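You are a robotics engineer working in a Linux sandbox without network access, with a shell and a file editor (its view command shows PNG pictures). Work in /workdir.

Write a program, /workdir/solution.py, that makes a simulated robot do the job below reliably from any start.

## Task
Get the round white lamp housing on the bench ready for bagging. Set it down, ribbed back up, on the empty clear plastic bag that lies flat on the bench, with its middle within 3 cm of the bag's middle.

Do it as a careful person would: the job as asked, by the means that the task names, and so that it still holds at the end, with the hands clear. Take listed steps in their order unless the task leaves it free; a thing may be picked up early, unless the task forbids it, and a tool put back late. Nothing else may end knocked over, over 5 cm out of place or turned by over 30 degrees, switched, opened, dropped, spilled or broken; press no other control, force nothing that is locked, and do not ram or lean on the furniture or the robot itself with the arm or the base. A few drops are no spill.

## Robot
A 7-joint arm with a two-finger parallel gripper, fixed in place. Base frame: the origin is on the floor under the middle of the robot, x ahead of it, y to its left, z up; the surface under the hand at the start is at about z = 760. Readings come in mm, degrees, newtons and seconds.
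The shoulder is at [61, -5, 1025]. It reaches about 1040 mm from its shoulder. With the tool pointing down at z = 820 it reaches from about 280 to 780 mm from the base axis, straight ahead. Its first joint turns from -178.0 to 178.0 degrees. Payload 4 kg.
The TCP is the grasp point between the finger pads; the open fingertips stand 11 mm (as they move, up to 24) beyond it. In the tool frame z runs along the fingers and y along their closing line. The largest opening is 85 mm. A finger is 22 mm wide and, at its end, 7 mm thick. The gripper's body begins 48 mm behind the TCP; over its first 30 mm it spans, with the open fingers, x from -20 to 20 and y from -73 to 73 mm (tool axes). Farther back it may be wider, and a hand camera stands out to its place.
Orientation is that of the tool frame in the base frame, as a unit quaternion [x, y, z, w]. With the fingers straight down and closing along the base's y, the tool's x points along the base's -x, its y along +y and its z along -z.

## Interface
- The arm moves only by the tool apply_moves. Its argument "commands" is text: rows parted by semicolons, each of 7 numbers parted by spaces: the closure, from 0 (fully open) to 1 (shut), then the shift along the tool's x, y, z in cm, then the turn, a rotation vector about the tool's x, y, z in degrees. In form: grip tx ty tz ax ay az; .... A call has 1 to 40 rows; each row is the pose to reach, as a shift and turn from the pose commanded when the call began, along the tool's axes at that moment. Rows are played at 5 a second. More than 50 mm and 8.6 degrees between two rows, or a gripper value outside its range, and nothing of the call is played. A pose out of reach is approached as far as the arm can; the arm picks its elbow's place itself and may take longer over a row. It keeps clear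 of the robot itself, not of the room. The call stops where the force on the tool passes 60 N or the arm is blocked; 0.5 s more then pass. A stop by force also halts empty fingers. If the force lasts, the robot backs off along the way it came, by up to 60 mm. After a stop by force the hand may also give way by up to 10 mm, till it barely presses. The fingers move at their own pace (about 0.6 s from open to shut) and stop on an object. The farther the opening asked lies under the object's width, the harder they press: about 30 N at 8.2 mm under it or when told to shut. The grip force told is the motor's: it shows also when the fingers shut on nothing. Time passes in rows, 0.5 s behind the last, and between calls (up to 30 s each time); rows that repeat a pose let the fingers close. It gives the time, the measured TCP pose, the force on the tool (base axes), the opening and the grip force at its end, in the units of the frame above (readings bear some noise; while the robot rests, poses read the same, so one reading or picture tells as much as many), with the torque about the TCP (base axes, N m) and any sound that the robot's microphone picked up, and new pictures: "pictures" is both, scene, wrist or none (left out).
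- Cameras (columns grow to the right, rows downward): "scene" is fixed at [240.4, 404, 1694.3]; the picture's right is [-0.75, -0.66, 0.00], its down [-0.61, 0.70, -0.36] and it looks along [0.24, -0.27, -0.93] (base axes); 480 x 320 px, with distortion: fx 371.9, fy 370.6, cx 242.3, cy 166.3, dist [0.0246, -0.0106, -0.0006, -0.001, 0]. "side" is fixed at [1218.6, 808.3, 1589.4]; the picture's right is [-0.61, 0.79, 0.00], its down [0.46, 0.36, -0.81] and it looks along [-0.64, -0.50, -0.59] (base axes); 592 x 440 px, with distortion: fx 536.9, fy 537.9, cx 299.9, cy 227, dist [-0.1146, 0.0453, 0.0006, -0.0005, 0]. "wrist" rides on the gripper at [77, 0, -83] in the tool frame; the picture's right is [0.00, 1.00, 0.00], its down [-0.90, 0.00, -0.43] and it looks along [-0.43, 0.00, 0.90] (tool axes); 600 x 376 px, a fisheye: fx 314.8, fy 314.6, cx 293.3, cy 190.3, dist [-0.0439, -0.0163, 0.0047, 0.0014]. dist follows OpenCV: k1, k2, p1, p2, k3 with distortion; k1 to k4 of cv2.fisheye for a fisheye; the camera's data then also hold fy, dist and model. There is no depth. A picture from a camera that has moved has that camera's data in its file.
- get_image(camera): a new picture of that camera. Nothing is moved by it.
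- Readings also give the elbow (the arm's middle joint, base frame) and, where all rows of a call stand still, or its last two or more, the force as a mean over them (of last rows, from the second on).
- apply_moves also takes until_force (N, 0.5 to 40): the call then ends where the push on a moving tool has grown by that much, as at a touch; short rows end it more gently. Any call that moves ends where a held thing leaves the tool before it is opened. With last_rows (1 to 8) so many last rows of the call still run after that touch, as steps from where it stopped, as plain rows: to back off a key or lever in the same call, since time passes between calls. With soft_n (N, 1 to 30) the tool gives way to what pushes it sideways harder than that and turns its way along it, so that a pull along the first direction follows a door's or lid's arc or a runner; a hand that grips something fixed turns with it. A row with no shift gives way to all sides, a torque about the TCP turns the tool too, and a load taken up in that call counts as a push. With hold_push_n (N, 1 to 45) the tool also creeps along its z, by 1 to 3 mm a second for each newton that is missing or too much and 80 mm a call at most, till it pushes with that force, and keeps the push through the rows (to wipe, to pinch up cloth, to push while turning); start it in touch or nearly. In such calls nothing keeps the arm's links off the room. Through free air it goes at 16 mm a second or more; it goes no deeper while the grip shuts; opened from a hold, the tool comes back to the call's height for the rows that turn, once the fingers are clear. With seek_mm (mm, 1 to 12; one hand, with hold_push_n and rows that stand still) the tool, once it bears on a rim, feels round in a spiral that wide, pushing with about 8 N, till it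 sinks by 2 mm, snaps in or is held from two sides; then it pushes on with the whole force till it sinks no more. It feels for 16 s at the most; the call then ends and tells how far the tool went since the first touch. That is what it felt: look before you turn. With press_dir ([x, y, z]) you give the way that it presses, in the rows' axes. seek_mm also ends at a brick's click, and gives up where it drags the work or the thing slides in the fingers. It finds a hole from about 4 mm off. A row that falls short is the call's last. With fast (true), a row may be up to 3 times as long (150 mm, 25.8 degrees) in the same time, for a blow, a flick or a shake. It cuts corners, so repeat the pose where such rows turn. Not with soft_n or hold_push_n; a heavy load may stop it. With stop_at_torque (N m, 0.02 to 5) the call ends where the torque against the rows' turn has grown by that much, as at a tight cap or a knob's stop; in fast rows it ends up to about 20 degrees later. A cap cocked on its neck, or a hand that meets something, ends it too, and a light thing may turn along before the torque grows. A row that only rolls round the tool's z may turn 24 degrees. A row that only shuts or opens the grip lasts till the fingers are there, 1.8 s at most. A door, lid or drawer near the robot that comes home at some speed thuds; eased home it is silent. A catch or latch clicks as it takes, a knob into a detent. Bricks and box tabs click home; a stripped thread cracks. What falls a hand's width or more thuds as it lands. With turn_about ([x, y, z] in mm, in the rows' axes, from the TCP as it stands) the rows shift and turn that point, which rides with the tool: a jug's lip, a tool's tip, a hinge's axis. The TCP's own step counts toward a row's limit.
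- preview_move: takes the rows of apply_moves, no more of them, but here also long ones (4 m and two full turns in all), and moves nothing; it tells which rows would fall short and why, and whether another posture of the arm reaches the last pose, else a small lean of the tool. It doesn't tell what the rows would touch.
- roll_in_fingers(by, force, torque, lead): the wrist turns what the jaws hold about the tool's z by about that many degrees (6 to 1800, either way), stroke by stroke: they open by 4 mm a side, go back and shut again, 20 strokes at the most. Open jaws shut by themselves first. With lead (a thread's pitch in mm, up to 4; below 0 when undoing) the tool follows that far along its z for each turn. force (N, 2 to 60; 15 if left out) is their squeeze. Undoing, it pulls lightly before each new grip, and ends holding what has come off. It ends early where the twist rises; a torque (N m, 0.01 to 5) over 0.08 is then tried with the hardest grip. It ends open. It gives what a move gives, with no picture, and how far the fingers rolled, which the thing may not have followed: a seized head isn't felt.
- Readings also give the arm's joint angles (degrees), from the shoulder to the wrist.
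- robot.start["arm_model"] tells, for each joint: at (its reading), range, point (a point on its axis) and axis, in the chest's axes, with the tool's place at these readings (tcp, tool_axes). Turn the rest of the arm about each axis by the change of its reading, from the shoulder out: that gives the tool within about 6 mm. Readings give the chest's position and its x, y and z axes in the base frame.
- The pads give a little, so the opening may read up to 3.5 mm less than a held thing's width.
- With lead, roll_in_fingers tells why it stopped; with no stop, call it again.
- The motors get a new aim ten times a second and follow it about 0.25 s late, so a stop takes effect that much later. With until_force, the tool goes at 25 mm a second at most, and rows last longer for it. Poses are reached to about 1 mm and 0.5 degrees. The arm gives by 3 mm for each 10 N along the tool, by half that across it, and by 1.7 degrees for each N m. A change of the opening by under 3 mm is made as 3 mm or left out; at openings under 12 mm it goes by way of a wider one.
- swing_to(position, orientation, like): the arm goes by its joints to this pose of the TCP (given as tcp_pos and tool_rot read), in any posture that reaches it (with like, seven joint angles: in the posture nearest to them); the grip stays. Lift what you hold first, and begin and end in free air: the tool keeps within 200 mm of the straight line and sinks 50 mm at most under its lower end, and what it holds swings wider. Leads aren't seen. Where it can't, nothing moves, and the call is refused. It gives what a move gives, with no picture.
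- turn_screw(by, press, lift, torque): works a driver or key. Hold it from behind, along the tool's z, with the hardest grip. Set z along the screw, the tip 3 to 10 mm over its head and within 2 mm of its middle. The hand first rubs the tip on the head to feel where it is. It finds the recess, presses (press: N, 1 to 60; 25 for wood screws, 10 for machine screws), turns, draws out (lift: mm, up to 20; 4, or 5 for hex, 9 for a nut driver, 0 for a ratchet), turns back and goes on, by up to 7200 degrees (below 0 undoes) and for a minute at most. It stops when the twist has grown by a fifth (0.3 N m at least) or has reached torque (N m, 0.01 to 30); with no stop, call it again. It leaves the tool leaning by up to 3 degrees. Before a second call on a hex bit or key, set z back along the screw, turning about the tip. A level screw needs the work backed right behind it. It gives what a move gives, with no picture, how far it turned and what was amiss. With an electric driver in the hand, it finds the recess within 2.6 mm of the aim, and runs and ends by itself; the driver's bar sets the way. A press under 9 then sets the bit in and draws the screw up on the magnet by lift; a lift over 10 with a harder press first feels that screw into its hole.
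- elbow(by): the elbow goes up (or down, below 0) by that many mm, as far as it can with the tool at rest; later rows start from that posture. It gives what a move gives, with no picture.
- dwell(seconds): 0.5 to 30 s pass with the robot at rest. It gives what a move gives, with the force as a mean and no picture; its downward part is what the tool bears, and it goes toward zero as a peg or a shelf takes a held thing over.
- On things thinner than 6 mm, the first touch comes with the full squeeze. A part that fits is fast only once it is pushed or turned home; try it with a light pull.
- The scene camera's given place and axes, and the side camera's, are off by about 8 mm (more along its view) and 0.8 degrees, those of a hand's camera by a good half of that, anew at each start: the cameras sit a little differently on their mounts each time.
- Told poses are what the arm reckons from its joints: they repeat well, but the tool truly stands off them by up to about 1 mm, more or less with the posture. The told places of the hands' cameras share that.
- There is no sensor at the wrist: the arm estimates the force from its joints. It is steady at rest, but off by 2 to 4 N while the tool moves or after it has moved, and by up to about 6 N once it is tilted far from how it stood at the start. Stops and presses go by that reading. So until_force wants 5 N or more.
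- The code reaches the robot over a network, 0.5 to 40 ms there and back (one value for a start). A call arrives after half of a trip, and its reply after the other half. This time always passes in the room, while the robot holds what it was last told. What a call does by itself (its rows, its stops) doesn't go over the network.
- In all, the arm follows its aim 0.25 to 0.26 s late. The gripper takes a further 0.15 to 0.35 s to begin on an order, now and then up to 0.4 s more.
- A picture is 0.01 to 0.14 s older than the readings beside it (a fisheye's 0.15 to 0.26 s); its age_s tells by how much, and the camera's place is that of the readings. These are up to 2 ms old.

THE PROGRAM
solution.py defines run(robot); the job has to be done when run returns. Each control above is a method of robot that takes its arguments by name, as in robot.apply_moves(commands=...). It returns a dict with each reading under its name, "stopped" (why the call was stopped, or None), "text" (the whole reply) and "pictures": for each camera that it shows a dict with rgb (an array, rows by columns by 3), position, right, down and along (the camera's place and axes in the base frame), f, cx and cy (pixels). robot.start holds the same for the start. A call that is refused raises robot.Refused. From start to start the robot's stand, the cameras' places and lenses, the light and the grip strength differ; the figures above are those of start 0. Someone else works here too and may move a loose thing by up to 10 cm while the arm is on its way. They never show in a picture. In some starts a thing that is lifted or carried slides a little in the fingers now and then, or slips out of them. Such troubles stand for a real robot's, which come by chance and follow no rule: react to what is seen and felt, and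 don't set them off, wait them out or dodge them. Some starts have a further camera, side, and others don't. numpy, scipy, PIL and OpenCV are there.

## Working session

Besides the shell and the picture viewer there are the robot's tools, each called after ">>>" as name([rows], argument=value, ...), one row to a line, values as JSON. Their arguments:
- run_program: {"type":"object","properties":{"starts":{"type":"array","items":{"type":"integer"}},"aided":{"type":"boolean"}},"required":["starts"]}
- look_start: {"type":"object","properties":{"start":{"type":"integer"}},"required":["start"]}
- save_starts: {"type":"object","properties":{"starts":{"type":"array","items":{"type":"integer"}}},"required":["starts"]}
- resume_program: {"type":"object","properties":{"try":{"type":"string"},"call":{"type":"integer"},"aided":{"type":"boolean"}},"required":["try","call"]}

Start 0 reads:
clock: 0.0
tcp_pos: [535.6, -91.6, 1026.5]
tool_rot: [0.0, 1.0, 0.0, 0.0]
force: [0.0, 0.0, 0.0]
wrist_torque: [0.0, 0.0, 0.0]
gripper_width: 85.2
finger_force: 0.0
joint angles: [13.7, 27.9, 40.3, 79.0, -18.0, 79.6, -153.4]
elbow: [256.2, 40.8, 1395.0]
chest position: [-0.1, -0.1, 1024.8]
chest axes: [[1.0, -0.0002, 0.0], [0.0002, 1.0, 0.0], [0.0, 0.0, 1.0]]
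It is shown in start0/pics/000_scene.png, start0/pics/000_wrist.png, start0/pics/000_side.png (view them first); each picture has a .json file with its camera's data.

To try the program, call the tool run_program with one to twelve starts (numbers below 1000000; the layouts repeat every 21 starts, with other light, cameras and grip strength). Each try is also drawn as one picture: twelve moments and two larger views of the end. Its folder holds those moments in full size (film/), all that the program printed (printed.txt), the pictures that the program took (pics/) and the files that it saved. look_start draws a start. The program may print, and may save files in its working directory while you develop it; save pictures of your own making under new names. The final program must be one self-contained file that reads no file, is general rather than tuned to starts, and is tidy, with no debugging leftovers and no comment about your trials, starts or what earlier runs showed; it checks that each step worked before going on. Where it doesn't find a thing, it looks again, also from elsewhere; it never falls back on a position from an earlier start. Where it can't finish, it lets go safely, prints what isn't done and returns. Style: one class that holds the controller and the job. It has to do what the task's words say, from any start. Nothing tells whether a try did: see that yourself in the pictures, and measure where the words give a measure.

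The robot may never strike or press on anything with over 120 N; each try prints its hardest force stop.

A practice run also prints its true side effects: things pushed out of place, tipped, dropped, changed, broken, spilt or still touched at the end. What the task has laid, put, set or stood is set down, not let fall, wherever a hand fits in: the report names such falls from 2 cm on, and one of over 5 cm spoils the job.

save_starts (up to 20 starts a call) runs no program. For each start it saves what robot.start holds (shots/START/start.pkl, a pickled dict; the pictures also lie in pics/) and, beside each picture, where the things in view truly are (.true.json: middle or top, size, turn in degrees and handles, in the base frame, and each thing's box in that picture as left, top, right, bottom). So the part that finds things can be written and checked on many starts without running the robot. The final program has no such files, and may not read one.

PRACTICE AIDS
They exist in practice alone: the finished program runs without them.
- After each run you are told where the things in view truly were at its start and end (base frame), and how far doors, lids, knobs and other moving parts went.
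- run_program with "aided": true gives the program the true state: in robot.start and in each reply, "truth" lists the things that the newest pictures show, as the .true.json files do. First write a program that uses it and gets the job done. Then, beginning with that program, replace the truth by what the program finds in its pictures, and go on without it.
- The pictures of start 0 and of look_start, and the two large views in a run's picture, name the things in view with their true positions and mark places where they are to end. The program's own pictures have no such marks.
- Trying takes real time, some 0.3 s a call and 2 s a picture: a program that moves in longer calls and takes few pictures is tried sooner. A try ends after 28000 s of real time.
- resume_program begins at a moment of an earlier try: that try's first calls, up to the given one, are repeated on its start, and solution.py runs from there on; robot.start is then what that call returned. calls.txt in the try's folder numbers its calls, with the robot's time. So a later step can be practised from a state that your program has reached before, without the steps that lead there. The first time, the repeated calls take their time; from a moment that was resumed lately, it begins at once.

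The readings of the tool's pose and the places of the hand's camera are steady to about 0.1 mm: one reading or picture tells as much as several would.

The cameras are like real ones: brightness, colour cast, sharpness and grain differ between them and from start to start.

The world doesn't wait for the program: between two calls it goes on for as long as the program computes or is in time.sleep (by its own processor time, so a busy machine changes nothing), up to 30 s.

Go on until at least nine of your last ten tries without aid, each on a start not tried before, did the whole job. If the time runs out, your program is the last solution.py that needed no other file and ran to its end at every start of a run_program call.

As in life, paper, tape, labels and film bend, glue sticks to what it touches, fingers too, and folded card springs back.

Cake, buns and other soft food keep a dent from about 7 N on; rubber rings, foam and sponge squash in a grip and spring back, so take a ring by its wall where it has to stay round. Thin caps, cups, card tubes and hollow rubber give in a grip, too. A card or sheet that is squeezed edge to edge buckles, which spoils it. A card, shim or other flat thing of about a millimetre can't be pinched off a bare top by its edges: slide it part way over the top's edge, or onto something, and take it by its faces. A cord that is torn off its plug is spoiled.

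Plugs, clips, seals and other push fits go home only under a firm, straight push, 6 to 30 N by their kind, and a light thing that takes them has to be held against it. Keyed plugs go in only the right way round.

```bash
cd /workdir; ls -laR . | head -50; cat start0/pics/*.json
```

```text
.:
total 16
drwxr-xr-x  4 agent agent 4096 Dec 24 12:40 .
drwxr-xr-x 22 root  root  4096 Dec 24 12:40 ..
drwxr-xr-x  2 agent agent 4096 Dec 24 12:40 pics
drwxr-xr-x  3 agent agent 4096 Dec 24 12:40 start0

./pics:
total 8
drwxr-xr-x 2 agent agent 4096 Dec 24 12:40 .
drwxr-xr-x 4 agent agent 4096 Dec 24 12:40 ..

./start0:
total 12
drwxr-xr-x 3 agent agent 4096 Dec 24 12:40 .
drwxr-xr-x 4 agent agent 4096 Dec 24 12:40 ..
drwxr-xr-x 2 agent agent 4096 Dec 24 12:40 pics

./start0/pics:
total 904
drwxr-xr-x 2 agent agent   4096 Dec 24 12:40 .
drwxr-xr-x 3 agent agent   4096 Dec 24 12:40 ..
-rw-r--r-- 1 agent agent    275 Jan  1  1970 000_scene.json
-rw-r--r-- 1 agent agent 220219 Jan  1  1970 000_scene.png
-rw-r--r-- 1 agent agent    275 Jan  1  1970 000_side.json
-rw-r--r-- 1 agent agent 336579 Jan  1  1970 000_side.png
-rw-r--r-- 1 agent agent    270 Jan  1  1970 000_wrist.json
-rw-r--r-- 1 agent agent 341276 Jan  1  1970 000_wrist.png
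{"position": [240.4, 404.0, 1694.3], "right": [-0.7528, -0.6583, 0.0], "down": [-0.6135, 0.7015, -0.3627], "along": [0.2387, -0.273, -0.9319], "f": 371.9, "cx": 242.3, "cy": 166.3, "fy": 370.6, "dist": [0.0246, -0.0106, -0.0006, -0.001, 0], "model": "radial", "age_s": 0.089}{"position": [1218.6, 808.3, 1589.4], "right": [-0.6125, 0.7905, 0.0], "down": [0.4637, 0.3593, -0.8098], "along": [-0.6401, -0.496, -0.5867], "f": 536.9, "cx": 299.9, "cy": 227.0, "fy": 537.9, "dist": [-0.1146, 0.0453, 0.0006, -0.0005, 0], "model": "radial", "age_s": 0.076}{"position": [458.8, -92.0, 1110.0], "right": [-0.0015, 1.0, 0.0013], "down": [0.9027, 0.0008, 0.4302], "along": [0.4302, 0.0018, -0.9027], "f": 314.8, "cx": 293.3, "cy": 190.3, "fy": 314.6, "dist": [-0.0439, -0.0163, 0.0047, 0.0014], "model": "fisheye", "age_s": 0.226}
```

View /workdir/start0/pics/000_scene.png

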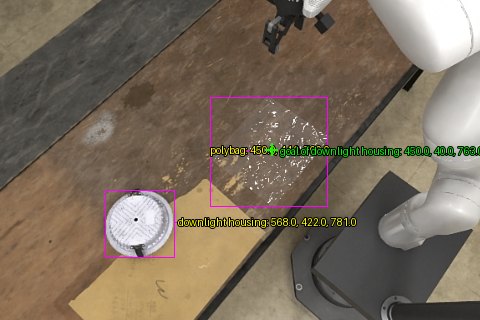

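View /workdir/start0/pics/000_wrist.png

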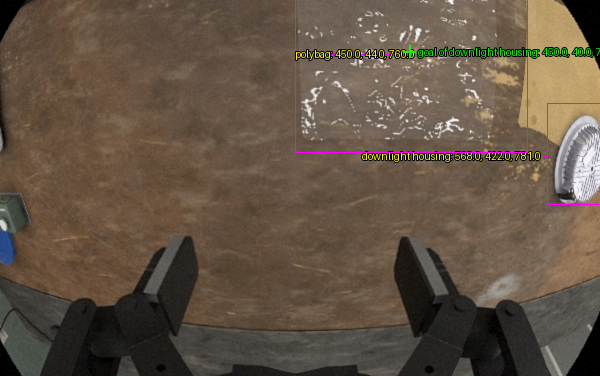

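View /workdir/start0/pics/000_side.png

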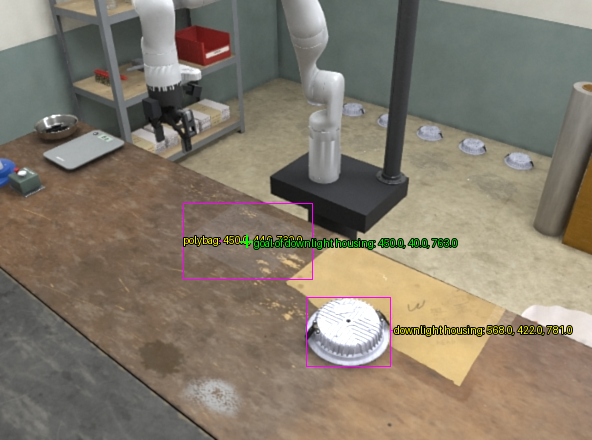

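>>> save_starts(starts=[0,1,2,3,4,5,6,7,8,9,10,11,12,13,14,15,16,17,18,19])

```text
shots/0: start.pkl, pics/000_scene.true.json, pics/000_wrist.true.json, pics/000_side.true.json
shots/1: start.pkl, pics/000_scene.true.json, pics/000_wrist.true.json, pics/000_side.true.json
shots/2: start.pkl, pics/000_scene.true.json, pics/000_wrist.true.json, pics/000_side.true.json
shots/3: start.pkl, pics/000_scene.true.json, pics/000_wrist.true.json, pics/000_side.true.json
shots/4: start.pkl, pics/000_scene.true.json, pics/000_wrist.true.json, pics/000_side.true.json
shots/5: start.pkl, pics/000_scene.true.json, pics/000_wrist.true.json, pics/000_side.true.json
shots/6: start.pkl, pics/000_scene.true.json, pics/000_wrist.true.json, pics/000_side.true.json
shots/7: start.pkl, pics/000_scene.true.json, pics/000_wrist.true.json, pics/000_side.true.json
shots/8: start.pkl, pics/000_scene.true.json, pics/000_wrist.true.json, pics/000_side.true.json
shots/9: start.pkl, pics/000_scene.true.json, pics/000_wrist.true.json, pics/000_side.true.json
shots/10: start.pkl, pics/000_scene.true.json, pics/000_wrist.true.json, pics/000_side.true.json
shots/11: start.pkl, pics/000_scene.true.json, pics/000_wrist.true.json, pics/000_side.true.json
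shots/12: start.pkl, pics/000_scene.true.json, pics/000_wrist.true.json, pics/000_side.true.json
shots/13: start.pkl, pics/000_scene.true.json, pics/000_wrist.true.json, pics/000_side.true.json
shots/14: start.pkl, pics/000_scene.true.json, pics/000_wrist.true.json, pics/000_side.true.json
shots/15: start.pkl, pics/000_scene.true.json, pics/000_wrist.true.json, pics/000_side.true.json
shots/16: start.pkl, pics/000_scene.true.json, pics/000_wrist.true.json, pics/000_side.true.json
shots/17: start.pkl, pics/000_scene.true.json, pics/000_wrist.true.json, pics/000_side.true.json
shots/18: start.pkl, pics/000_scene.true.json, pics/000_wrist.true.json, pics/000_side.true.json
shots/19: start.pkl, pics/000_scene.true.json, pics/000_wrist.true.json, pics/000_side.true.json
```

```bash
cd /workdir; ls -R shots | head -40; cat shots/0/pics/*.true.json; nproc; free -g; python3 -c "import cv2,scipy,numpy,sys;print(cv2.__version__,scipy.__version__,numpy.__version__,sys.version)"; pip list 2>/dev/null
```

```text
shots:
0
1
10
11
12
13
14
15
16
17
18
19
2
3
4
5
6
7
8
9

shots/0:
pics
start.pkl

shots/0/pics:
000_scene.json
000_scene.png
000_scene.true.json
000_side.json
000_side.png
000_side.true.json
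000_wrist.json
000_wrist.png
000_wrist.true.json

shots/1:
pics
start.pkl
{"time_s": 0.0, "things": [{"name": "downlight housing", "centre": [568.0, 422.0, 781.0], "size": [172.0, 172.0, 40.0], "yaw": 140.0, "tilt": 1, "foot_top_z": [760.0, 803.0], "box": [105, 190, 174, 257]}, {"name": "polybag", "centre": [450.0, 44.0, 760.0], "corners": [[564.0, -86.0, 760.0], [555.0, 174.0, 760.0], [336.0, 166.0, 760.0], [345.0, -94.0, 760.0]], "top_z": 761.0, "box": [210, 97, 327, 206]}]}{"time_s": 0.0, "things": [{"name": "downlight housing", "centre": [568.0, 422.0, 781.0], "size": [172.0, 172.0, 40.0], "yaw": 140.0, "tilt": 1, "foot_top_z": [760.0, 803.0], "box": [306, 297, 390, 366]}, {"name": "polybag", "centre": [450.0, 44.0, 760.0], "corners": [[564.0, -86.0, 760.0], [555.0, 174.0, 760.0], [336.0, 166.0, 760.0], [345.0, -94.0, 760.0]], "top_z": 761.0, "box": [183, 203, 312, 279]}]}{"time_s": 0.0, "things": [{"name": "downlight housing", "centre": [568.0, 422.0, 781.0], "size": [172.0, 172.0, 40.0], "yaw": 140.0, "tilt": 1, "foot_top_z": [760.0, 803.0], "box": [547, 103, 612, 204]}, {"name": "polybag", "centre": [450.0, 44.0, 760.0], "corners": [[564.0, -86.0, 760.0], [555.0, 174.0, 760.0], [336.0, 166.0, 760.0], [345.0, -94.0, 760.0]], "top_z": 761.0, "box": [295, -47, 527, 152]}]}2
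               total        used        free      shared  buff/cache   available
Mem:               3           0           3           0           0           3
Swap:              0           0           0
4.12.0 1.16.1 2.3.5 3.13.15 (main, Aug  5 2026, 12:25:43) [GCC 15.3.0]
```

>>> save_starts(starts=[20,21,22,23,24,25,26,27,28,29,30,31,32,33,34,35,36,37,38,39])

```text
shots/20: start.pkl, pics/000_scene.true.json, pics/000_wrist.true.json, pics/000_side.true.json
shots/21: start.pkl, pics/000_scene.true.json, pics/000_wrist.true.json, pics/000_side.true.json
shots/22: start.pkl, pics/000_scene.true.json, pics/000_wrist.true.json, pics/000_side.true.json
shots/23: start.pkl, pics/000_scene.true.json, pics/000_wrist.true.json, pics/000_side.true.json
shots/24: start.pkl, pics/000_scene.true.json, pics/000_wrist.true.json, pics/000_side.true.json
shots/25: start.pkl, pics/000_scene.true.json, pics/000_wrist.true.json, pics/000_side.true.json
shots/26: start.pkl, pics/000_scene.true.json, pics/000_wrist.true.json, pics/000_side.true.json
shots/27: start.pkl, pics/000_scene.true.json, pics/000_wrist.true.json, pics/000_side.true.json
shots/28: start.pkl, pics/000_scene.true.json, pics/000_wrist.true.json, pics/000_side.true.json
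shots/29: start.pkl, pics/000_scene.true.json, pics/000_wrist.true.json, pics/000_side.true.json
shots/30: start.pkl, pics/000_scene.true.json, pics/000_wrist.true.json, pics/000_side.true.json
shots/31: start.pkl, pics/000_scene.true.json, pics/000_wrist.true.json, pics/000_side.true.json
shots/32: start.pkl, pics/000_scene.true.json, pics/000_wrist.true.json, pics/000_side.true.json
shots/33: start.pkl, pics/000_scene.true.json, pics/000_wrist.true.json, pics/000_side.true.json
shots/34: start.pkl, pics/000_scene.true.json, pics/000_wrist.true.json, pics/000_side.true.json
shots/35: start.pkl, pics/000_scene.true.json, pics/000_wrist.true.json, pics/000_side.true.json
shots/36: start.pkl, pics/000_scene.true.json, pics/000_wrist.true.json, pics/000_side.true.json
shots/37: start.pkl, pics/000_scene.true.json, pics/000_wrist.true.json, pics/000_side.true.json
shots/38: start.pkl, pics/000_scene.true.json, pics/000_wrist.true.json, pics/000_side.true.json
shots/39: start.pkl, pics/000_scene.true.json, pics/000_wrist.true.json, pics/000_side.true.json
```

```bash
cd /workdir; cat > dump.py <<'E'
import pickle,json,glob,os,numpy as np
for s in range(40):
    d=pickle.load(open(f'shots/{s}/start.pkl','rb'))
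    th={}
    for f in glob.glob(f'shots/{s}/pics/*.true.json'):
        for t in json.load(open(f))['things']: th[t['name']]=t
    print(s,d['tcp_pos'],list(d['pictures']),[p['rgb'].shape[:2] for p in d['pictures'].values()], np.round(d['pictures']['scene']['position']))
    for k,t in th.items(): print('    ',{a:b for a,b in t.items() if a!='box'})
d=pickle.load(open('shots/0/start.pkl','rb'))
for k,v in d.items():
    if k!='pictures': print(k,':',v)
print({k:v for k,v in d['pictures']['wrist'].items() if k!='rgb'})
E
python3 dump.py
```

```text
0 [535.6, -91.6, 1026.5] ['scene', 'wrist', 'side'] [(320, 480), (376, 600), (440, 592)] [ 240.  404. 1694.]
     {'name': 'downlight housing', 'centre': [568.0, 422.0, 781.0], 'size': [172.0, 172.0, 40.0], 'yaw': 140.0, 'tilt': 1, 'foot_top_z': [760.0, 803.0]}
     {'name': 'polybag', 'centre': [450.0, 44.0, 760.0], 'corners': [[564.0, -86.0, 760.0], [555.0, 174.0, 760.0], [336.0, 166.0, 760.0], [345.0, -94.0, 760.0]], 'top_z': 761.0}
1 [447.7, 105.4, 1087.3] ['scene', 'wrist', 'side'] [(320, 480), (376, 600), (440, 592)] [ 510.  358. 1745.]
     {'name': 'downlight housing', 'centre': [618.0, 422.0, 781.0], 'size': [172.0, 172.0, 40.0], 'yaw': 140.0, 'tilt': 1, 'foot_top_z': [760.0, 803.0]}
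     {'name': 'polybag', 'centre': [500.0, 44.0, 760.0], 'corners': [[614.0, -86.0, 760.0], [605.0, 174.0, 760.0], [386.0, 166.0, 760.0], [395.0, -94.0, 760.0]], 'top_z': 761.0}
2 [374.4, 276.4, 1031.2] ['scene', 'wrist', 'side'] [(320, 480), (376, 600), (440, 592)] [ 589.  131. 1740.]
     {'name': 'downlight housing', 'centre': [618.0, 372.0, 781.0], 'size': [172.0, 172.0, 40.0], 'yaw': 140.0, 'tilt': 1, 'foot_top_z': [760.0, 803.0]}
     {'name': 'polybag', 'centre': [500.0, -6.0, 760.0], 'corners': [[614.0, -136.0, 760.0], [605.0, 124.0, 760.0], [386.0, 116.0, 760.0], [395.0, -144.0, 760.0]], 'top_z': 761.0}
     {'name': 'spring clip', 'centre': [679.0, 321.0, 783.0], 'handles': [[682.0, 318.0, 777.0]], 'moves': 'turns', 'axis': [-0.64, -0.77, 0.01], 'pivot': [670.0, 329.0, 797.0], 'now': -0.0, 'shut_open': [0.0, 145.0]}
3 [366.9, 277.9, 1072.2] ['scene', 'wrist', 'side'] [(320, 480), (376, 600), (440, 592)] [ 707.  454. 2058.]
     {'name': 'downlight housing', 'centre': [568.0, 422.0, 781.0], 'size': [172.0, 172.0, 40.0], 'yaw': 140.0, 'tilt': 1, 'foot_top_z': [760.0, 803.0]}
     {'name': 'polybag', 'centre': [450.0, 44.0, 760.0], 'corners': [[564.0, -86.0, 760.0], [555.0, 174.0, 760.0], [336.0, 166.0, 760.0], [345.0, -94.0, 760.0]], 'top_z': 761.0}
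     {'name': 'spring clip', 'centre': [629.0, 371.0, 783.0], 'handles': [[632.0, 368.0, 777.0]], 'moves': 'turns', 'axis': [-0.64, -0.77, 0.01], 'pivot': [620.0, 378.0, 797.0], 'now': -0.0, 'shut_open': [0.0, 145.0]}
4 [414.3, 100.9, 1008.4] ['scene', 'wrist', 'side'] [(320, 480), (376, 600), (440, 592)] [ 481.  342. 1747.]
     {'name': 'downlight housing', 'centre': [618.0, 422.0, 781.0], 'size': [172.0, 172.0, 40.0], 'yaw': 140.0, 'tilt': 1, 'foot_top_z': [760.0, 803.0]}
     {'name': 'polybag', 'centre': [500.0, 44.0, 760.0], 'corners': [[614.0, -86.0, 760.0], [605.0, 174.0, 760.0], [386.0, 166.0, 760.0], [395.0, -94.0, 760.0]], 'top_z': 761.0}
     {'name': 'spring clip', 'centre': [679.0, 371.0, 783.0], 'handles': [[682.0, 368.0, 777.0]], 'moves': 'turns', 'axis': [-0.64, -0.77, 0.01], 'pivot': [670.0, 378.0, 797.0], 'now': -0.0, 'shut_open': [0.0, 145.0]}
5 [468.5, 275.3, 1039.7] ['scene', 'wrist', 'side'] [(320, 480), (376, 600), (440, 592)] [ 801.  492. 2021.]
     {'name': 'downlight housing', 'centre': [618.0, 372.0, 781.0], 'size': [172.0, 172.0, 40.0], 'yaw': 140.0, 'tilt': 1, 'foot_top_z': [760.0, 803.0]}
     {'name': 'polybag', 'centre': [500.0, -6.0, 760.0], 'corners': [[614.0, -136.0, 760.0], [605.0, 124.0, 760.0], [386.0, 116.0, 760.0], [395.0, -144.0, 760.0]], 'top_z': 761.0}
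     {'name': 'spring clip', 'centre': [679.0, 321.0, 783.0], 'handles': [[682.0, 318.0, 777.0]], 'moves': 'turns', 'axis': [-0.64, -0.77, 0.01], 'pivot': [670.0, 328.0, 797.0], 'now': -0.0, 'shut_open': [0.0, 145.0]}
6 [442.5, -124.5, 1046.9] ['scene', 'wrist', 'side'] [(320, 480), (376, 600), (440, 592)] [ 169.  357. 1664.]
     {'name': 'downlight housing', 'centre': [568.0, 422.0, 781.0], 'size': [172.0, 172.0, 40.0], 'yaw': 140.0, 'tilt': 1, 'foot_top_z': [760.0, 803.0]}
     {'name': 'polybag', 'centre': [450.0, 44.0, 760.0], 'corners': [[564.0, -86.0, 760.0], [555.0, 174.0, 760.0], [336.0, 166.0, 760.0], [345.0, -94.0, 760.0]], 'top_z': 761.0}
7 [293.6, 410.8, 1021.6] ['scene', 'wrist', 'side'] [(320, 480), (376, 600), (440, 592)] [ 227.   69. 1685.]
     {'name': 'downlight housing', 'centre': [618.0, 422.0, 781.0], 'size': [172.0, 172.0, 40.0], 'yaw': 140.0, 'tilt': 1, 'foot_top_z': [760.0, 803.0]}
     {'name': 'polybag', 'centre': [500.0, 44.0, 760.0], 'corners': [[614.0, -86.0, 760.0], [605.0, 174.0, 760.0], [386.0, 166.0, 760.0], [395.0, -94.0, 760.0]], 'top_z': 761.0}
     {'name': 'spring clip', 'centre': [558.0, 473.0, 785.0], 'handles': [[554.0, 476.0, 778.0]], 'moves': 'turns', 'axis': [0.64, 0.77, -0.01], 'pivot': [567.0, 465.0, 798.0], 'now': -0.0, 'shut_open': [0.0, 145.0]}
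8 [511.4, -185.1, 1044.2] ['scene', 'wrist', 'side'] [(320, 480), (376, 600), (440, 592)] [ 743.   16. 1680.]
     {'name': 'downlight housing', 'centre': [618.0, 372.0, 781.0], 'size': [172.0, 172.0, 40.0], 'yaw': 140.0, 'tilt': 1, 'foot_top_z': [760.0, 803.0]}
     {'name': 'polybag', 'centre': [500.0, -6.0, 760.0], 'corners': [[614.0, -136.0, 760.0], [605.0, 124.0, 760.0], [386.0, 116.0, 760.0], [395.0, -144.0, 760.0]], 'top_z': 761.0}
9 [274.6, 318.9, 1001.4] ['scene', 'wrist', 'side'] [(320, 480), (376, 600), (440, 592)] [ 550.   29. 1723.]
     {'name': 'downlight housing', 'centre': [618.0, 422.0, 781.0], 'size': [172.0, 172.0, 40.0], 'yaw': 140.0, 'tilt': 1, 'foot_top_z': [760.0, 803.0]}
     {'name': 'polybag', 'centre': [500.0, 44.0, 760.0], 'corners': [[614.0, -86.0, 760.0], [605.0, 174.0, 760.0], [386.0, 166.0, 760.0], [395.0, -94.0, 760.0]], 'top_z': 761.0}
     {'name': 'spring clip', 'centre': [558.0, 473.0, 785.0], 'handles': [[554.0, 476.0, 778.0]], 'moves': 'turns', 'axis': [0.64, 0.77, -0.01], 'pivot': [567.0, 465.0, 798.0], 'now': -0.0, 'shut_open': [0.0, 145.0]}
10 [484.5, 246.3, 1000.1] ['scene', 'wrist', 'side'] [(320, 480), (376, 600), (440, 592)] [ 419.  268. 1741.]
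     {'name': 'downlight housing', 'centre': [618.0, 372.0, 781.0], 'size': [172.0, 172.0, 40.0], 'yaw': 140.0, 'tilt': 1, 'foot_top_z': [760.0, 803.0]}
     {'name': 'polybag', 'centre': [500.0, -6.0, 760.0], 'corners': [[614.0, -136.0, 760.0], [605.0, 124.0, 760.0], [386.0, 116.0, 760.0], [395.0, -144.0, 760.0]], 'top_z': 761.0}
     {'name': 'spring clip', 'centre': [679.0, 321.0, 783.0], 'handles': [[682.0, 318.0, 777.0]], 'moves': 'turns', 'axis': [-0.64, -0.77, 0.01], 'pivot': [670.0, 328.0, 797.0], 'now': -0.0, 'shut_open': [0.0, 145.0]}
11 [335.4, 314.6, 1005.3] ['scene', 'wrist', 'side'] [(320, 480), (376, 600), (440, 592)] [ 412.  499. 1707.]
     {'name': 'downlight housing', 'centre': [618.0, 422.0, 781.0], 'size': [172.0, 172.0, 40.0], 'yaw': 140.0, 'tilt': 1, 'foot_top_z': [760.0, 803.0]}
     {'name': 'polybag', 'centre': [500.0, 44.0, 760.0], 'corners': [[614.0, -86.0, 760.0], [605.0, 174.0, 760.0], [386.0, 166.0, 760.0], [395.0, -94.0, 760.0]], 'top_z': 761.0}
     {'name': 'spring clip', 'centre': [679.0, 371.0, 783.0], 'handles': [[682.0, 368.0, 777.0]], 'moves': 'turns', 'axis': [-0.64, -0.77, 0.01], 'pivot': [670.0, 378.0, 797.0], 'now': -0.0, 'shut_open': [0.0, 145.0]}
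12 [525.6, -138.3, 1010.3] ['scene', 'wrist', 'side'] [(320, 480), (376, 600), (440, 592)] [ 578.  264. 1720.]
     {'name': 'downlight housing', 'centre': [618.0, 372.0, 781.0], 'size': [172.0, 172.0, 40.0], 'yaw': 140.0, 'tilt': 1, 'foot_top_z': [760.0, 803.0]}
     {'name': 'polybag', 'centre': [500.0, -6.0, 760.0], 'corners': [[614.0, -136.0, 760.0], [605.0, 124.0, 760.0], [386.0, 116.0, 760.0], [395.0, -144.0, 760.0]], 'top_z': 761.0}
13 [333.5, 316.6, 1059.8] ['scene', 'wrist', 'side'] [(320, 480), (376, 600), (440, 592)] [ 757.  116. 1703.]
     {'name': 'downlight housing', 'centre': [618.0, 422.0, 781.0], 'size': [172.0, 172.0, 40.0], 'yaw': 140.0, 'tilt': 1, 'foot_top_z': [760.0, 803.0]}
     {'name': 'polybag', 'centre': [500.0, 44.0, 760.0], 'corners': [[614.0, -86.0, 760.0], [605.0, 174.0, 760.0], [386.0, 166.0, 760.0], [395.0, -94.0, 760.0]], 'top_z': 761.0}
     {'name': 'spring clip', 'centre': [679.0, 371.0, 783.0], 'handles': [[682.0, 368.0, 777.0]], 'moves': 'turns', 'axis': [-0.64, -0.77, 0.01], 'pivot': [670.0, 378.0, 797.0], 'now': -0.0, 'shut_open': [0.0, 145.0]}
14 [532.6, 64.5, 1022.0] ['scene', 'wrist', 'side'] [(320, 480), (376, 600), (440, 592)] [ 520.  399. 1724.]
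     {'name': 'downlight housing', 'centre': [618.0, 372.0, 781.0], 'size': [172.0, 172.0, 40.0], 'yaw': 140.0, 'tilt': 1, 'foot_top_z': [760.0, 803.0]}
     {'name': 'polybag', 'centre': [500.0, -6.0, 760.0], 'corners': [[614.0, -136.0, 760.0], [605.0, 124.0, 760.0], [386.0, 116.0, 760.0], [395.0, -144.0, 760.0]], 'top_z': 761.0}
     {'name': 'spring clip', 'centre': [558.0, 423.0, 785.0], 'handles': [[554.0, 426.0, 778.0]], 'moves': 'turns', 'axis': [0.64, 0.77, -0.01], 'pivot': [567.0, 415.0, 798.0], 'now': -0.0, 'shut_open': [0.0, 145.0]}
15 [511.3, -183.9, 1035.3] ['scene', 'wrist', 'side'] [(320, 480), (376, 600), (440, 592)] [ 719.  -10. 1702.]
     {'name': 'downlight housing', 'centre': [618.0, 422.0, 781.0], 'size': [172.0, 172.0, 40.0], 'yaw': 140.0, 'tilt': 1, 'foot_top_z': [760.0, 803.0]}
     {'name': 'polybag', 'centre': [500.0, 44.0, 760.0], 'corners': [[614.0, -86.0, 760.0], [605.0, 174.0, 760.0], [386.0, 166.0, 760.0], [395.0, -94.0, 760.0]], 'top_z': 761.0}
16 [542.5, -36.7, 1018.5] ['scene', 'wrist', 'side'] [(320, 480), (376, 600), (440, 592)] [ 748.   95. 1702.]
     {'name': 'downlight housing', 'centre': [618.0, 372.0, 781.0], 'size': [172.0, 172.0, 40.0], 'yaw': 140.0, 'tilt': 1, 'foot_top_z': [760.0, 803.0]}
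     {'name': 'polybag', 'centre': [500.0, -6.0, 760.0], 'corners': [[614.0, -136.0, 760.0], [605.0, 124.0, 760.0], [386.0, 116.0, 760.0], [395.0, -144.0, 760.0]], 'top_z': 761.0}
     {'name': 'spring clip', 'centre': [679.0, 321.0, 783.0], 'handles': [[682.0, 318.0, 777.0]], 'moves': 'turns', 'axis': [-0.64, -0.77, 0.01], 'pivot': [670.0, 328.0, 797.0], 'now': -0.0, 'shut_open': [0.0, 145.0]}
17 [335.0, 314.9, 1082.9] ['scene', 'wrist', 'side'] [(320, 480), (376, 600), (440, 592)] [ 626.   34. 1716.]
     {'name': 'downlight housing', 'centre': [618.0, 422.0, 781.0], 'size': [172.0, 172.0, 40.0], 'yaw': 140.0, 'tilt': 1, 'foot_top_z': [760.0, 803.0]}
     {'name': 'polybag', 'centre': [500.0, 44.0, 760.0], 'corners': [[614.0, -86.0, 760.0], [605.0, 174.0, 760.0], [386.0, 166.0, 760.0], [395.0, -94.0, 760.0]], 'top_z': 761.0}
     {'name': 'spring clip', 'centre': [558.0, 473.0, 785.0], 'handles': [[554.0, 476.0, 778.0]], 'moves': 'turns', 'axis': [0.64, 0.77, -0.01], 'pivot': [567.0, 465.0, 798.0], 'now': -0.0, 'shut_open': [0.0, 145.0]}
18 [459.0, -39.0, 1024.5] ['scene', 'wrist', 'side'] [(320, 480), (376, 600), (440, 592)] [ 737.  432. 1679.]
     {'name': 'downlight housing', 'centre': [618.0, 372.0, 781.0], 'size': [172.0, 172.0, 40.0], 'yaw': 140.0, 'tilt': 1, 'foot_top_z': [760.0, 803.0]}
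     {'name': 'polybag', 'centre': [500.0, -6.0, 760.0], 'corners': [[614.0, -136.0, 760.0], [605.0, 124.0, 760.0], [386.0, 116.0, 760.0], [395.0, -144.0, 760.0]], 'top_z': 761.0}
19 [344.9, 299.6, 978.0] ['scene', 'wrist', 'side'] [(320, 480), (376, 600), (440, 592)] [ 625.  -70. 1691.]
     {'name': 'downlight housing', 'centre': [618.0, 372.0, 781.0], 'size': [172.0, 172.0, 40.0], 'yaw': 140.0, 'tilt': 1, 'foot_top_z': [760.0, 803.0]}
     {'name': 'polybag', 'centre': [500.0, -6.0, 760.0], 'corners': [[614.0, -136.0, 760.0], [605.0, 124.0, 760.0], [386.0, 116.0, 760.0], [395.0, -144.0, 760.0]], 'top_z': 761.0}
     {'name': 'spring clip', 'centre': [679.0, 321.0, 783.0], 'handles': [[682.0, 318.0, 777.0]], 'moves': 'turns', 'axis': [-0.64, -0.77, 0.01], 'pivot': [670.0, 328.0, 797.0], 'now': -0.0, 'shut_open': [0.0, 145.0]}
20 [536.5, -86.1, 981.8] ['scene', 'wrist', 'side'] [(320, 480), (376, 600), (440, 592)] [ 466.  505. 2058.]
     {'name': 'downlight housing', 'centre': [618.0, 372.0, 781.0], 'size': [172.0, 172.0, 40.0], 'yaw': 140.0, 'tilt': 1, 'foot_top_z': [760.0, 803.0]}
     {'name': 'polybag', 'centre': [500.0, -6.0, 760.0], 'corners': [[614.0, -136.0, 760.0], [605.0, 124.0, 760.0], [386.0, 116.0, 760.0], [395.0, -144.0, 760.0]], 'top_z': 761.0}
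21 [186.4, 420.3, 1056.2] ['scene', 'wrist', 'side'] [(320, 480), (376, 600), (440, 592)] [ 499.  139. 1736.]
     {'name': 'downlight housing', 'centre': [568.0, 422.0, 781.0], 'size': [172.0, 172.0, 40.0], 'yaw': 140.0, 'tilt': 1, 'foot_top_z': [760.0, 803.0]}
     {'name': 'polybag', 'centre': [450.0, 44.0, 760.0], 'corners': [[564.0, -86.0, 760.0], [555.0, 174.0, 760.0], [336.0, 166.0, 760.0], [345.0, -94.0, 760.0]], 'top_z': 761.0}
     {'name': 'spring clip', 'centre': [508.0, 473.0, 785.0], 'handles': [[504.0, 476.0, 778.0]], 'moves': 'turns', 'axis': [0.64, 0.77, -0.01], 'pivot': [517.0, 465.0, 798.0], 'now': -0.0, 'shut_open': [0.0, 145.0]}
22 [507.7, -193.2, 1013.2] ['scene', 'wrist', 'side'] [(320, 480), (376, 600), (440, 592)] [ 557.  206. 1755.]
     {'name': 'downlight housing', 'centre': [618.0, 422.0, 781.0], 'size': [172.0, 172.0, 40.0], 'yaw': 140.0, 'tilt': 1, 'foot_top_z': [760.0, 803.0]}
     {'name': 'polybag', 'centre': [500.0, 44.0, 760.0], 'corners': [[614.0, -86.0, 760.0], [605.0, 174.0, 760.0], [386.0, 166.0, 760.0], [395.0, -94.0, 760.0]], 'top_z': 761.0}
23 [218.6, 408.4, 1054.7] ['scene', 'wrist', 'side'] [(320, 480), (376, 600), (440, 592)] [ 526.  234. 1733.]
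     {'name': 'downlight housing', 'centre': [618.0, 372.0, 781.0], 'size': [172.0, 172.0, 40.0], 'yaw': 140.0, 'tilt': 1, 'foot_top_z': [760.0, 803.0]}
     {'name': 'polybag', 'centre': [500.0, -6.0, 760.0], 'corners': [[614.0, -136.0, 760.0], [605.0, 124.0, 760.0], [386.0, 116.0, 760.0], [395.0, -144.0, 760.0]], 'top_z': 761.0}
     {'name': 'spring clip', 'centre': [558.0, 423.0, 785.0], 'handles': [[554.0, 426.0, 778.0]], 'moves': 'turns', 'axis': [0.64, 0.77, -0.01], 'pivot': [567.0, 415.0, 798.0], 'now': -0.0, 'shut_open': [0.0, 145.0]}
24 [288.7, 408.9, 990.9] ['scene', 'wrist', 'side'] [(320, 480), (376, 600), (440, 592)] [ 712.  432. 1690.]
     {'name': 'downlight housing', 'centre': [568.0, 422.0, 781.0], 'size': [172.0, 172.0, 40.0], 'yaw': 140.0, 'tilt': 1, 'foot_top_z': [760.0, 803.0]}
     {'name': 'polybag', 'centre': [450.0, 44.0, 760.0], 'corners': [[564.0, -86.0, 760.0], [555.0, 174.0, 760.0], [336.0, 166.0, 760.0], [345.0, -94.0, 760.0]], 'top_z': 761.0}
     {'name': 'spring clip', 'centre': [629.0, 371.0, 783.0], 'handles': [[632.0, 368.0, 777.0]], 'moves': 'turns', 'axis': [-0.64, -0.77, 0.01], 'pivot': [620.0, 378.0, 797.0], 'now': -0.0, 'shut_open': [0.0, 145.0]}
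25 [262.9, 376.4, 1023.6] ['scene', 'wrist', 'side'] [(320, 480), (376, 600), (440, 592)] [ 480.  168. 1747.]
     {'name': 'downlight housing', 'centre': [618.0, 422.0, 781.0], 'size': [172.0, 172.0, 40.0], 'yaw': 140.0, 'tilt': 1, 'foot_top_z': [760.0, 803.0]}
     {'name': 'polybag', 'centre': [500.0, 44.0, 760.0], 'corners': [[614.0, -86.0, 760.0], [605.0, 174.0, 760.0], [386.0, 166.0, 760.0], [395.0, -94.0, 760.0]], 'top_z': 761.0}
     {'name': 'spring clip', 'centre': [558.0, 473.0, 785.0], 'handles': [[554.0, 476.0, 778.0]], 'moves': 'turns', 'axis': [0.64, 0.77, -0.01], 'pivot': [567.0, 465.0, 798.0], 'now': -0.0, 'shut_open': [0.0, 145.0]}
26 [538.4, -74.6, 981.0] ['scene', 'wrist', 'side'] [(320, 480), (376, 600), (440, 592)] [ 790.  347. 1682.]
     {'name': 'downlight housing', 'centre': [618.0, 372.0, 781.0], 'size': [172.0, 172.0, 40.0], 'yaw': 140.0, 'tilt': 1, 'foot_top_z': [760.0, 803.0]}
     {'name': 'polybag', 'centre': [500.0, -6.0, 760.0], 'corners': [[614.0, -136.0, 760.0], [605.0, 124.0, 760.0], [386.0, 116.0, 760.0], [395.0, -144.0, 760.0]], 'top_z': 761.0}
27 [344.1, 304.4, 1004.6] ['scene', 'wrist', 'side'] [(320, 480), (376, 600), (440, 592)] [ 369.   83. 1735.]
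     {'name': 'downlight housing', 'centre': [568.0, 422.0, 781.0], 'size': [172.0, 172.0, 40.0], 'yaw': 140.0, 'tilt': 1, 'foot_top_z': [760.0, 803.0]}
     {'name': 'polybag', 'centre': [450.0, 44.0, 760.0], 'corners': [[564.0, -86.0, 760.0], [555.0, 174.0, 760.0], [336.0, 166.0, 760.0], [345.0, -94.0, 760.0]], 'top_z': 761.0}
     {'name': 'spring clip', 'centre': [629.0, 371.0, 783.0], 'handles': [[632.0, 368.0, 777.0]], 'moves': 'turns', 'axis': [-0.64, -0.77, 0.01], 'pivot': [620.0, 378.0, 797.0], 'now': -0.0, 'shut_open': [0.0, 145.0]}
28 [406.2, 103.8, 1087.4] ['scene', 'wrist', 'side'] [(320, 480), (376, 600), (440, 592)] [ 725.  232. 1723.]
     {'name': 'downlight housing', 'centre': [618.0, 422.0, 781.0], 'size': [172.0, 172.0, 40.0], 'yaw': 140.0, 'tilt': 1, 'foot_top_z': [760.0, 803.0]}
     {'name': 'polybag', 'centre': [500.0, 44.0, 760.0], 'corners': [[614.0, -86.0, 760.0], [605.0, 174.0, 760.0], [386.0, 166.0, 760.0], [395.0, -94.0, 760.0]], 'top_z': 761.0}
29 [206.9, 410.4, 1023.8] ['scene', 'wrist', 'side'] [(320, 480), (376, 600), (440, 592)] [ 757.  192. 1679.]
     {'name': 'downlight housing', 'centre': [618.0, 372.0, 781.0], 'size': [172.0, 172.0, 40.0], 'yaw': 140.0, 'tilt': 1, 'foot_top_z': [760.0, 803.0]}
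     {'name': 'polybag', 'centre': [500.0, -6.0, 760.0], 'corners': [[614.0, -136.0, 760.0], [605.0, 124.0, 760.0], [386.0, 116.0, 760.0], [395.0, -144.0, 760.0]], 'top_z': 761.0}
     {'name': 'spring clip', 'centre': [558.0, 423.0, 785.0], 'handles': [[554.0, 426.0, 778.0]], 'moves': 'turns', 'axis': [0.64, 0.77, -0.01], 'pivot': [567.0, 415.0, 798.0], 'now': -0.0, 'shut_open': [0.0, 145.0]}
30 [467.5, -129.8, 1045.7] ['scene', 'wrist', 'side'] [(320, 480), (376, 600), (440, 592)] [ 720.  404. 1672.]
     {'name': 'downlight housing', 'centre': [618.0, 422.0, 781.0], 'size': [172.0, 172.0, 40.0], 'yaw': 140.0, 'tilt': 1, 'foot_top_z': [760.0, 803.0]}
     {'name': 'polybag', 'centre': [500.0, 44.0, 760.0], 'corners': [[614.0, -86.0, 760.0], [605.0, 174.0, 760.0], [386.0, 166.0, 760.0], [395.0, -94.0, 760.0]], 'top_z': 761.0}
31 [384.5, 369.5, 1003.2] ['scene', 'wrist', 'side'] [(320, 480), (376, 600), (440, 592)] [ 405.  112. 1737.]
     {'name': 'downlight housing', 'centre': [618.0, 372.0, 781.0], 'size': [172.0, 172.0, 40.0], 'yaw': 140.0, 'tilt': 1, 'foot_top_z': [760.0, 803.0]}
     {'name': 'polybag', 'centre': [500.0, -6.0, 760.0], 'corners': [[614.0, -136.0, 760.0], [605.0, 124.0, 760.0], [386.0, 116.0, 760.0], [395.0, -144.0, 760.0]], 'top_z': 761.0}
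     {'name': 'spring clip', 'centre': [679.0, 321.0, 783.0], 'handles': [[682.0, 318.0, 777.0]], 'moves': 'turns', 'axis': [-0.64, -0.77, 0.01], 'pivot': [670.0, 328.0, 797.0], 'now': -0.0, 'shut_open': [0.0, 145.0]}
32 [175.7, 436.8, 985.0] ['scene', 'wrist', 'side'] [(320, 480), (376, 600), (440, 592)] [ 468.   99. 1713.]
     {'name': 'downlight housing', 'centre': [618.0, 422.0, 781.0], 'size': [172.0, 172.0, 40.0], 'yaw': 140.0, 'tilt': 1, 'foot_top_z': [760.0, 803.0]}
     {'name': 'polybag', 'centre': [500.0, 44.0, 760.0], 'corners': [[614.0, -86.0, 760.0], [605.0, 174.0, 760.0], [386.0, 166.0, 760.0], [395.0, -94.0, 760.0]], 'top_z': 761.0}
     {'name': 'spring clip', 'centre': [558.0, 473.0, 785.0], 'handles': [[554.0, 476.0, 778.0]], 'moves': 'turns', 'axis': [0.64, 0.77, -0.01], 'pivot': [567.0, 465.0, 798.0], 'now': -0.0, 'shut_open': [0.0, 145.0]}
33 [265.7, 353.5, 978.6] ['scene', 'wrist', 'side'] [(320, 480), (376, 600), (440, 592)] [ 614.  192. 1740.]
     {'name': 'downlight housing', 'centre': [618.0, 372.0, 781.0], 'size': [172.0, 172.0, 40.0], 'yaw': 140.0, 'tilt': 1, 'foot_top_z': [760.0, 803.0]}
     {'name': 'polybag', 'centre': [500.0, -6.0, 760.0], 'corners': [[614.0, -136.0, 760.0], [605.0, 124.0, 760.0], [386.0, 116.0, 760.0], [395.0, -144.0, 760.0]], 'top_z': 761.0}
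     {'name': 'spring clip', 'centre': [558.0, 423.0, 785.0], 'handles': [[554.0, 426.0, 778.0]], 'moves': 'turns', 'axis': [0.64, 0.77, -0.01], 'pivot': [567.0, 415.0, 798.0], 'now': -0.0, 'shut_open': [0.0, 145.0]}
34 [543.1, -19.5, 978.0] ['scene', 'wrist', 'side'] [(320, 480), (376, 600), (440, 592)] [ 834.  221. 1683.]
     {'name': 'downlight housing', 'centre': [618.0, 422.0, 781.0], 'size': [172.0, 172.0, 40.0], 'yaw': 140.0, 'tilt': 1, 'foot_top_z': [760.0, 803.0]}
     {'name': 'polybag', 'centre': [500.0, 44.0, 760.0], 'corners': [[614.0, -86.0, 760.0], [605.0, 174.0, 760.0], [386.0, 166.0, 760.0], [395.0, -94.0, 760.0]], 'top_z': 761.0}
35 [238.2, 393.8, 1000.5] ['scene', 'wrist', 'side'] [(320, 480), (376, 600), (440, 592)] [ 809.  194. 1675.]
     {'name': 'downlight housing', 'centre': [618.0, 372.0, 781.0], 'size': [172.0, 172.0, 40.0], 'yaw': 140.0, 'tilt': 1, 'foot_top_z': [760.0, 803.0]}
     {'name': 'polybag', 'centre': [500.0, -6.0, 760.0], 'corners': [[614.0, -136.0, 760.0], [605.0, 124.0, 760.0], [386.0, 116.0, 760.0], [395.0, -144.0, 760.0]], 'top_z': 761.0}
     {'name': 'spring clip', 'centre': [558.0, 423.0, 785.0], 'handles': [[554.0, 426.0, 778.0]], 'moves': 'turns', 'axis': [0.64, 0.77, -0.01], 'pivot': [567.0, 415.0, 798.0], 'now': -0.0, 'shut_open': [0.0, 145.0]}
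36 [500.2, 191.7, 1023.1] ['scene', 'wrist', 'side'] [(320, 480), (376, 600), (440, 592)] [ 515.  169. 1750.]
     {'name': 'downlight housing', 'centre': [618.0, 422.0, 781.0], 'size': [172.0, 172.0, 40.0], 'yaw': 140.0, 'tilt': 1, 'foot_top_z': [760.0, 803.0]}
     {'name': 'polybag', 'centre': [500.0, 44.0, 760.0], 'corners': [[614.0, -86.0, 760.0], [605.0, 174.0, 760.0], [386.0, 166.0, 760.0], [395.0, -94.0, 760.0]], 'top_z': 761.0}
     {'name': 'spring clip', 'centre': [558.0, 473.0, 785.0], 'handles': [[554.0, 476.0, 778.0]], 'moves': 'turns', 'axis': [0.64, 0.77, -0.01], 'pivot': [567.0, 465.0, 798.0], 'now': -0.0, 'shut_open': [0.0, 145.0]}
37 [428.3, -166.1, 1085.0] ['scene', 'wrist', 'side'] [(320, 480), (376, 600), (440, 592)] [ 784.  221. 1687.]
     {'name': 'downlight housing', 'centre': [618.0, 372.0, 781.0], 'size': [172.0, 172.0, 40.0], 'yaw': 140.0, 'tilt': 1, 'foot_top_z': [760.0, 803.0]}
     {'name': 'polybag', 'centre': [500.0, -6.0, 760.0], 'corners': [[614.0, -136.0, 760.0], [605.0, 124.0, 760.0], [386.0, 116.0, 760.0], [395.0, -144.0, 760.0]], 'top_z': 761.0}
38 [347.4, 291.9, 1004.3] ['scene', 'wrist', 'side'] [(320, 480), (376, 600), (440, 592)] [ 618.  469. 1713.]
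     {'name': 'downlight housing', 'centre': [618.0, 422.0, 781.0], 'size': [172.0, 172.0, 40.0], 'yaw': 140.0, 'tilt': 1, 'foot_top_z': [760.0, 803.0]}
     {'name': 'polybag', 'centre': [500.0, 44.0, 760.0], 'corners': [[614.0, -86.0, 760.0], [605.0, 174.0, 760.0], [386.0, 166.0, 760.0], [395.0, -94.0, 760.0]], 'top_z': 761.0}
     {'name': 'spring clip', 'centre': [679.0, 371.0, 783.0], 'handles': [[682.0, 368.0, 777.0]], 'moves': 'turns', 'axis': [-0.64, -0.77, 0.01], 'pivot': [670.0, 379.0, 797.0], 'now': -0.0, 'shut_open': [0.0, 145.0]}
39 [452.9, -80.2, 1078.7] ['scene', 'wrist', 'side'] [(320, 480), (376, 600), (440, 592)] [ 734.  225. 1714.]
     {'name': 'downlight housing', 'centre': [618.0, 372.0, 781.0], 'size': [172.0, 172.0, 40.0], 'yaw': 140.0, 'tilt': 1, 'foot_top_z': [760.0, 803.0]}
     {'name': 'polybag', 'centre': [500.0, -6.0, 760.0], 'corners': [[614.0, -136.0, 760.0], [605.0, 124.0, 760.0], [386.0, 116.0, 760.0], [395.0, -144.0, 760.0]], 'top_z': 761.0}
stopped : None
text : clock: 0.0
tcp_pos: [535.6, -91.6, 1026.5]
tool_rot: [0.0, 1.0, 0.0, 0.0]
force: [0.0, 0.0, 0.0]
wrist_torque: [0.0, 0.0, 0.0]
gripper_width: 85.2
finger_force: 0.0
joint angles: [13.7, 27.9, 40.3, 79.0, -18.0, 79.6, -153.4]
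elbow: [256.2, 40.8, 1395.0]
chest position: [-0.1, -0.1, 1024.8]
chest axes: [[1.0, -0.0002, 0.0], [0.0002, 1.0, 0.0], [0.0, 0.0, 1.0]]
clock : 0.0
tcp_pos : [535.6, -91.6, 1026.5]
tool_rot : [0.0, 1.0, 0.0, 0.0]
force : [0.0, 0.0, 0.0]
wrist_torque : [0.0, 0.0, 0.0]
gripper_width : 85.2
finger_force : 0.0
joint angles : [13.7, 27.9, 40.3, 79.0, -18.0, 79.6, -153.4]
elbow : [256.2, 40.8, 1395.0]
chest position : [-0.1, -0.1, 1024.8]
chest axes : [[1.0, -0.0002, 0.0], [0.0002, 1.0, 0.0], [0.0, 0.0, 1.0]]
arm_model : {'at': [13.67, 27.9, 40.33, 78.95, -17.97, 79.58, -153.43], 'range': [[-175.0, 175.0], [-126.0, 126.0], [-175.0, 175.0], [2.0, 145.0], [-175.0, 175.0], [-117.0, 117.0], [-175.0, 175.0]], 'point': [[60.0, 0.0, -128.4], [61.3, -5.2, 0.0], [158.4, 11.9, 185.9], [256.5, 40.7, 369.9], [442.2, -45.3, 330.3], [535.5, -91.8, 311.2], [535.7, -91.5, 143.7]], 'axis': [[0.0, 0.0, 1.0], [-0.2364, 0.9717, 0.0], [-0.4547, -0.1106, -0.8838], [0.3755, 0.8759, -0.3028], [-0.8798, 0.4397, 0.1808], [0.4471, 0.8945, 0.0006], [-0.0004, -0.0005, 1.0]], 'slides': [False, False, False, False, False, False, False], 'tcp': [535.7, -91.5, 1.7], 'tool_axes': [[-1.0, -0.0002, -0.0004], [-0.0002, 1.0, 0.0005], [0.0004, 0.0005, -1.0]]}
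{'position': array([ 458.8,  -92. , 1110. ]), 'right': array([-0.0015,  1.    ,  0.0013]), 'down': array([9.027e-01, 8.000e-04, 4.302e-01]), 'along': array([ 0.4302,  0.0018, -0.9027]), 'f': 314.8, 'cx': 293.3, 'cy': 190.3, 'fy': 314.6, 'dist': array([-0.0439, -0.0163,  0.0047,  0.0014]), 'model': 'fisheye', 'age_s': 0.226}
```

```bash
cd /workdir; cat > mont.py <<'E'
import pickle,numpy as np,cv2
for cam,cols,n in (('scene',4,12),('wrist',3,9),('side',3,9)):
    ims=[]
    for s in range(n):
        d=pickle.load(open(f'shots/{s}/start.pkl','rb'))
        im=d['pictures'][cam]['rgb'][:,:,::-1].copy()
        cv2.putText(im,str(s),(5,20),0,0.7,(0,255,0),2)
        ims.append(im)
    rows=[np.hstack(ims[i:i+cols]) for i in range(0,n,cols)]
    cv2.imwrite(f'pics/m_{cam}.png',np.vstack(rows))
E
python3 mont.py
```

```text
(no output)
```

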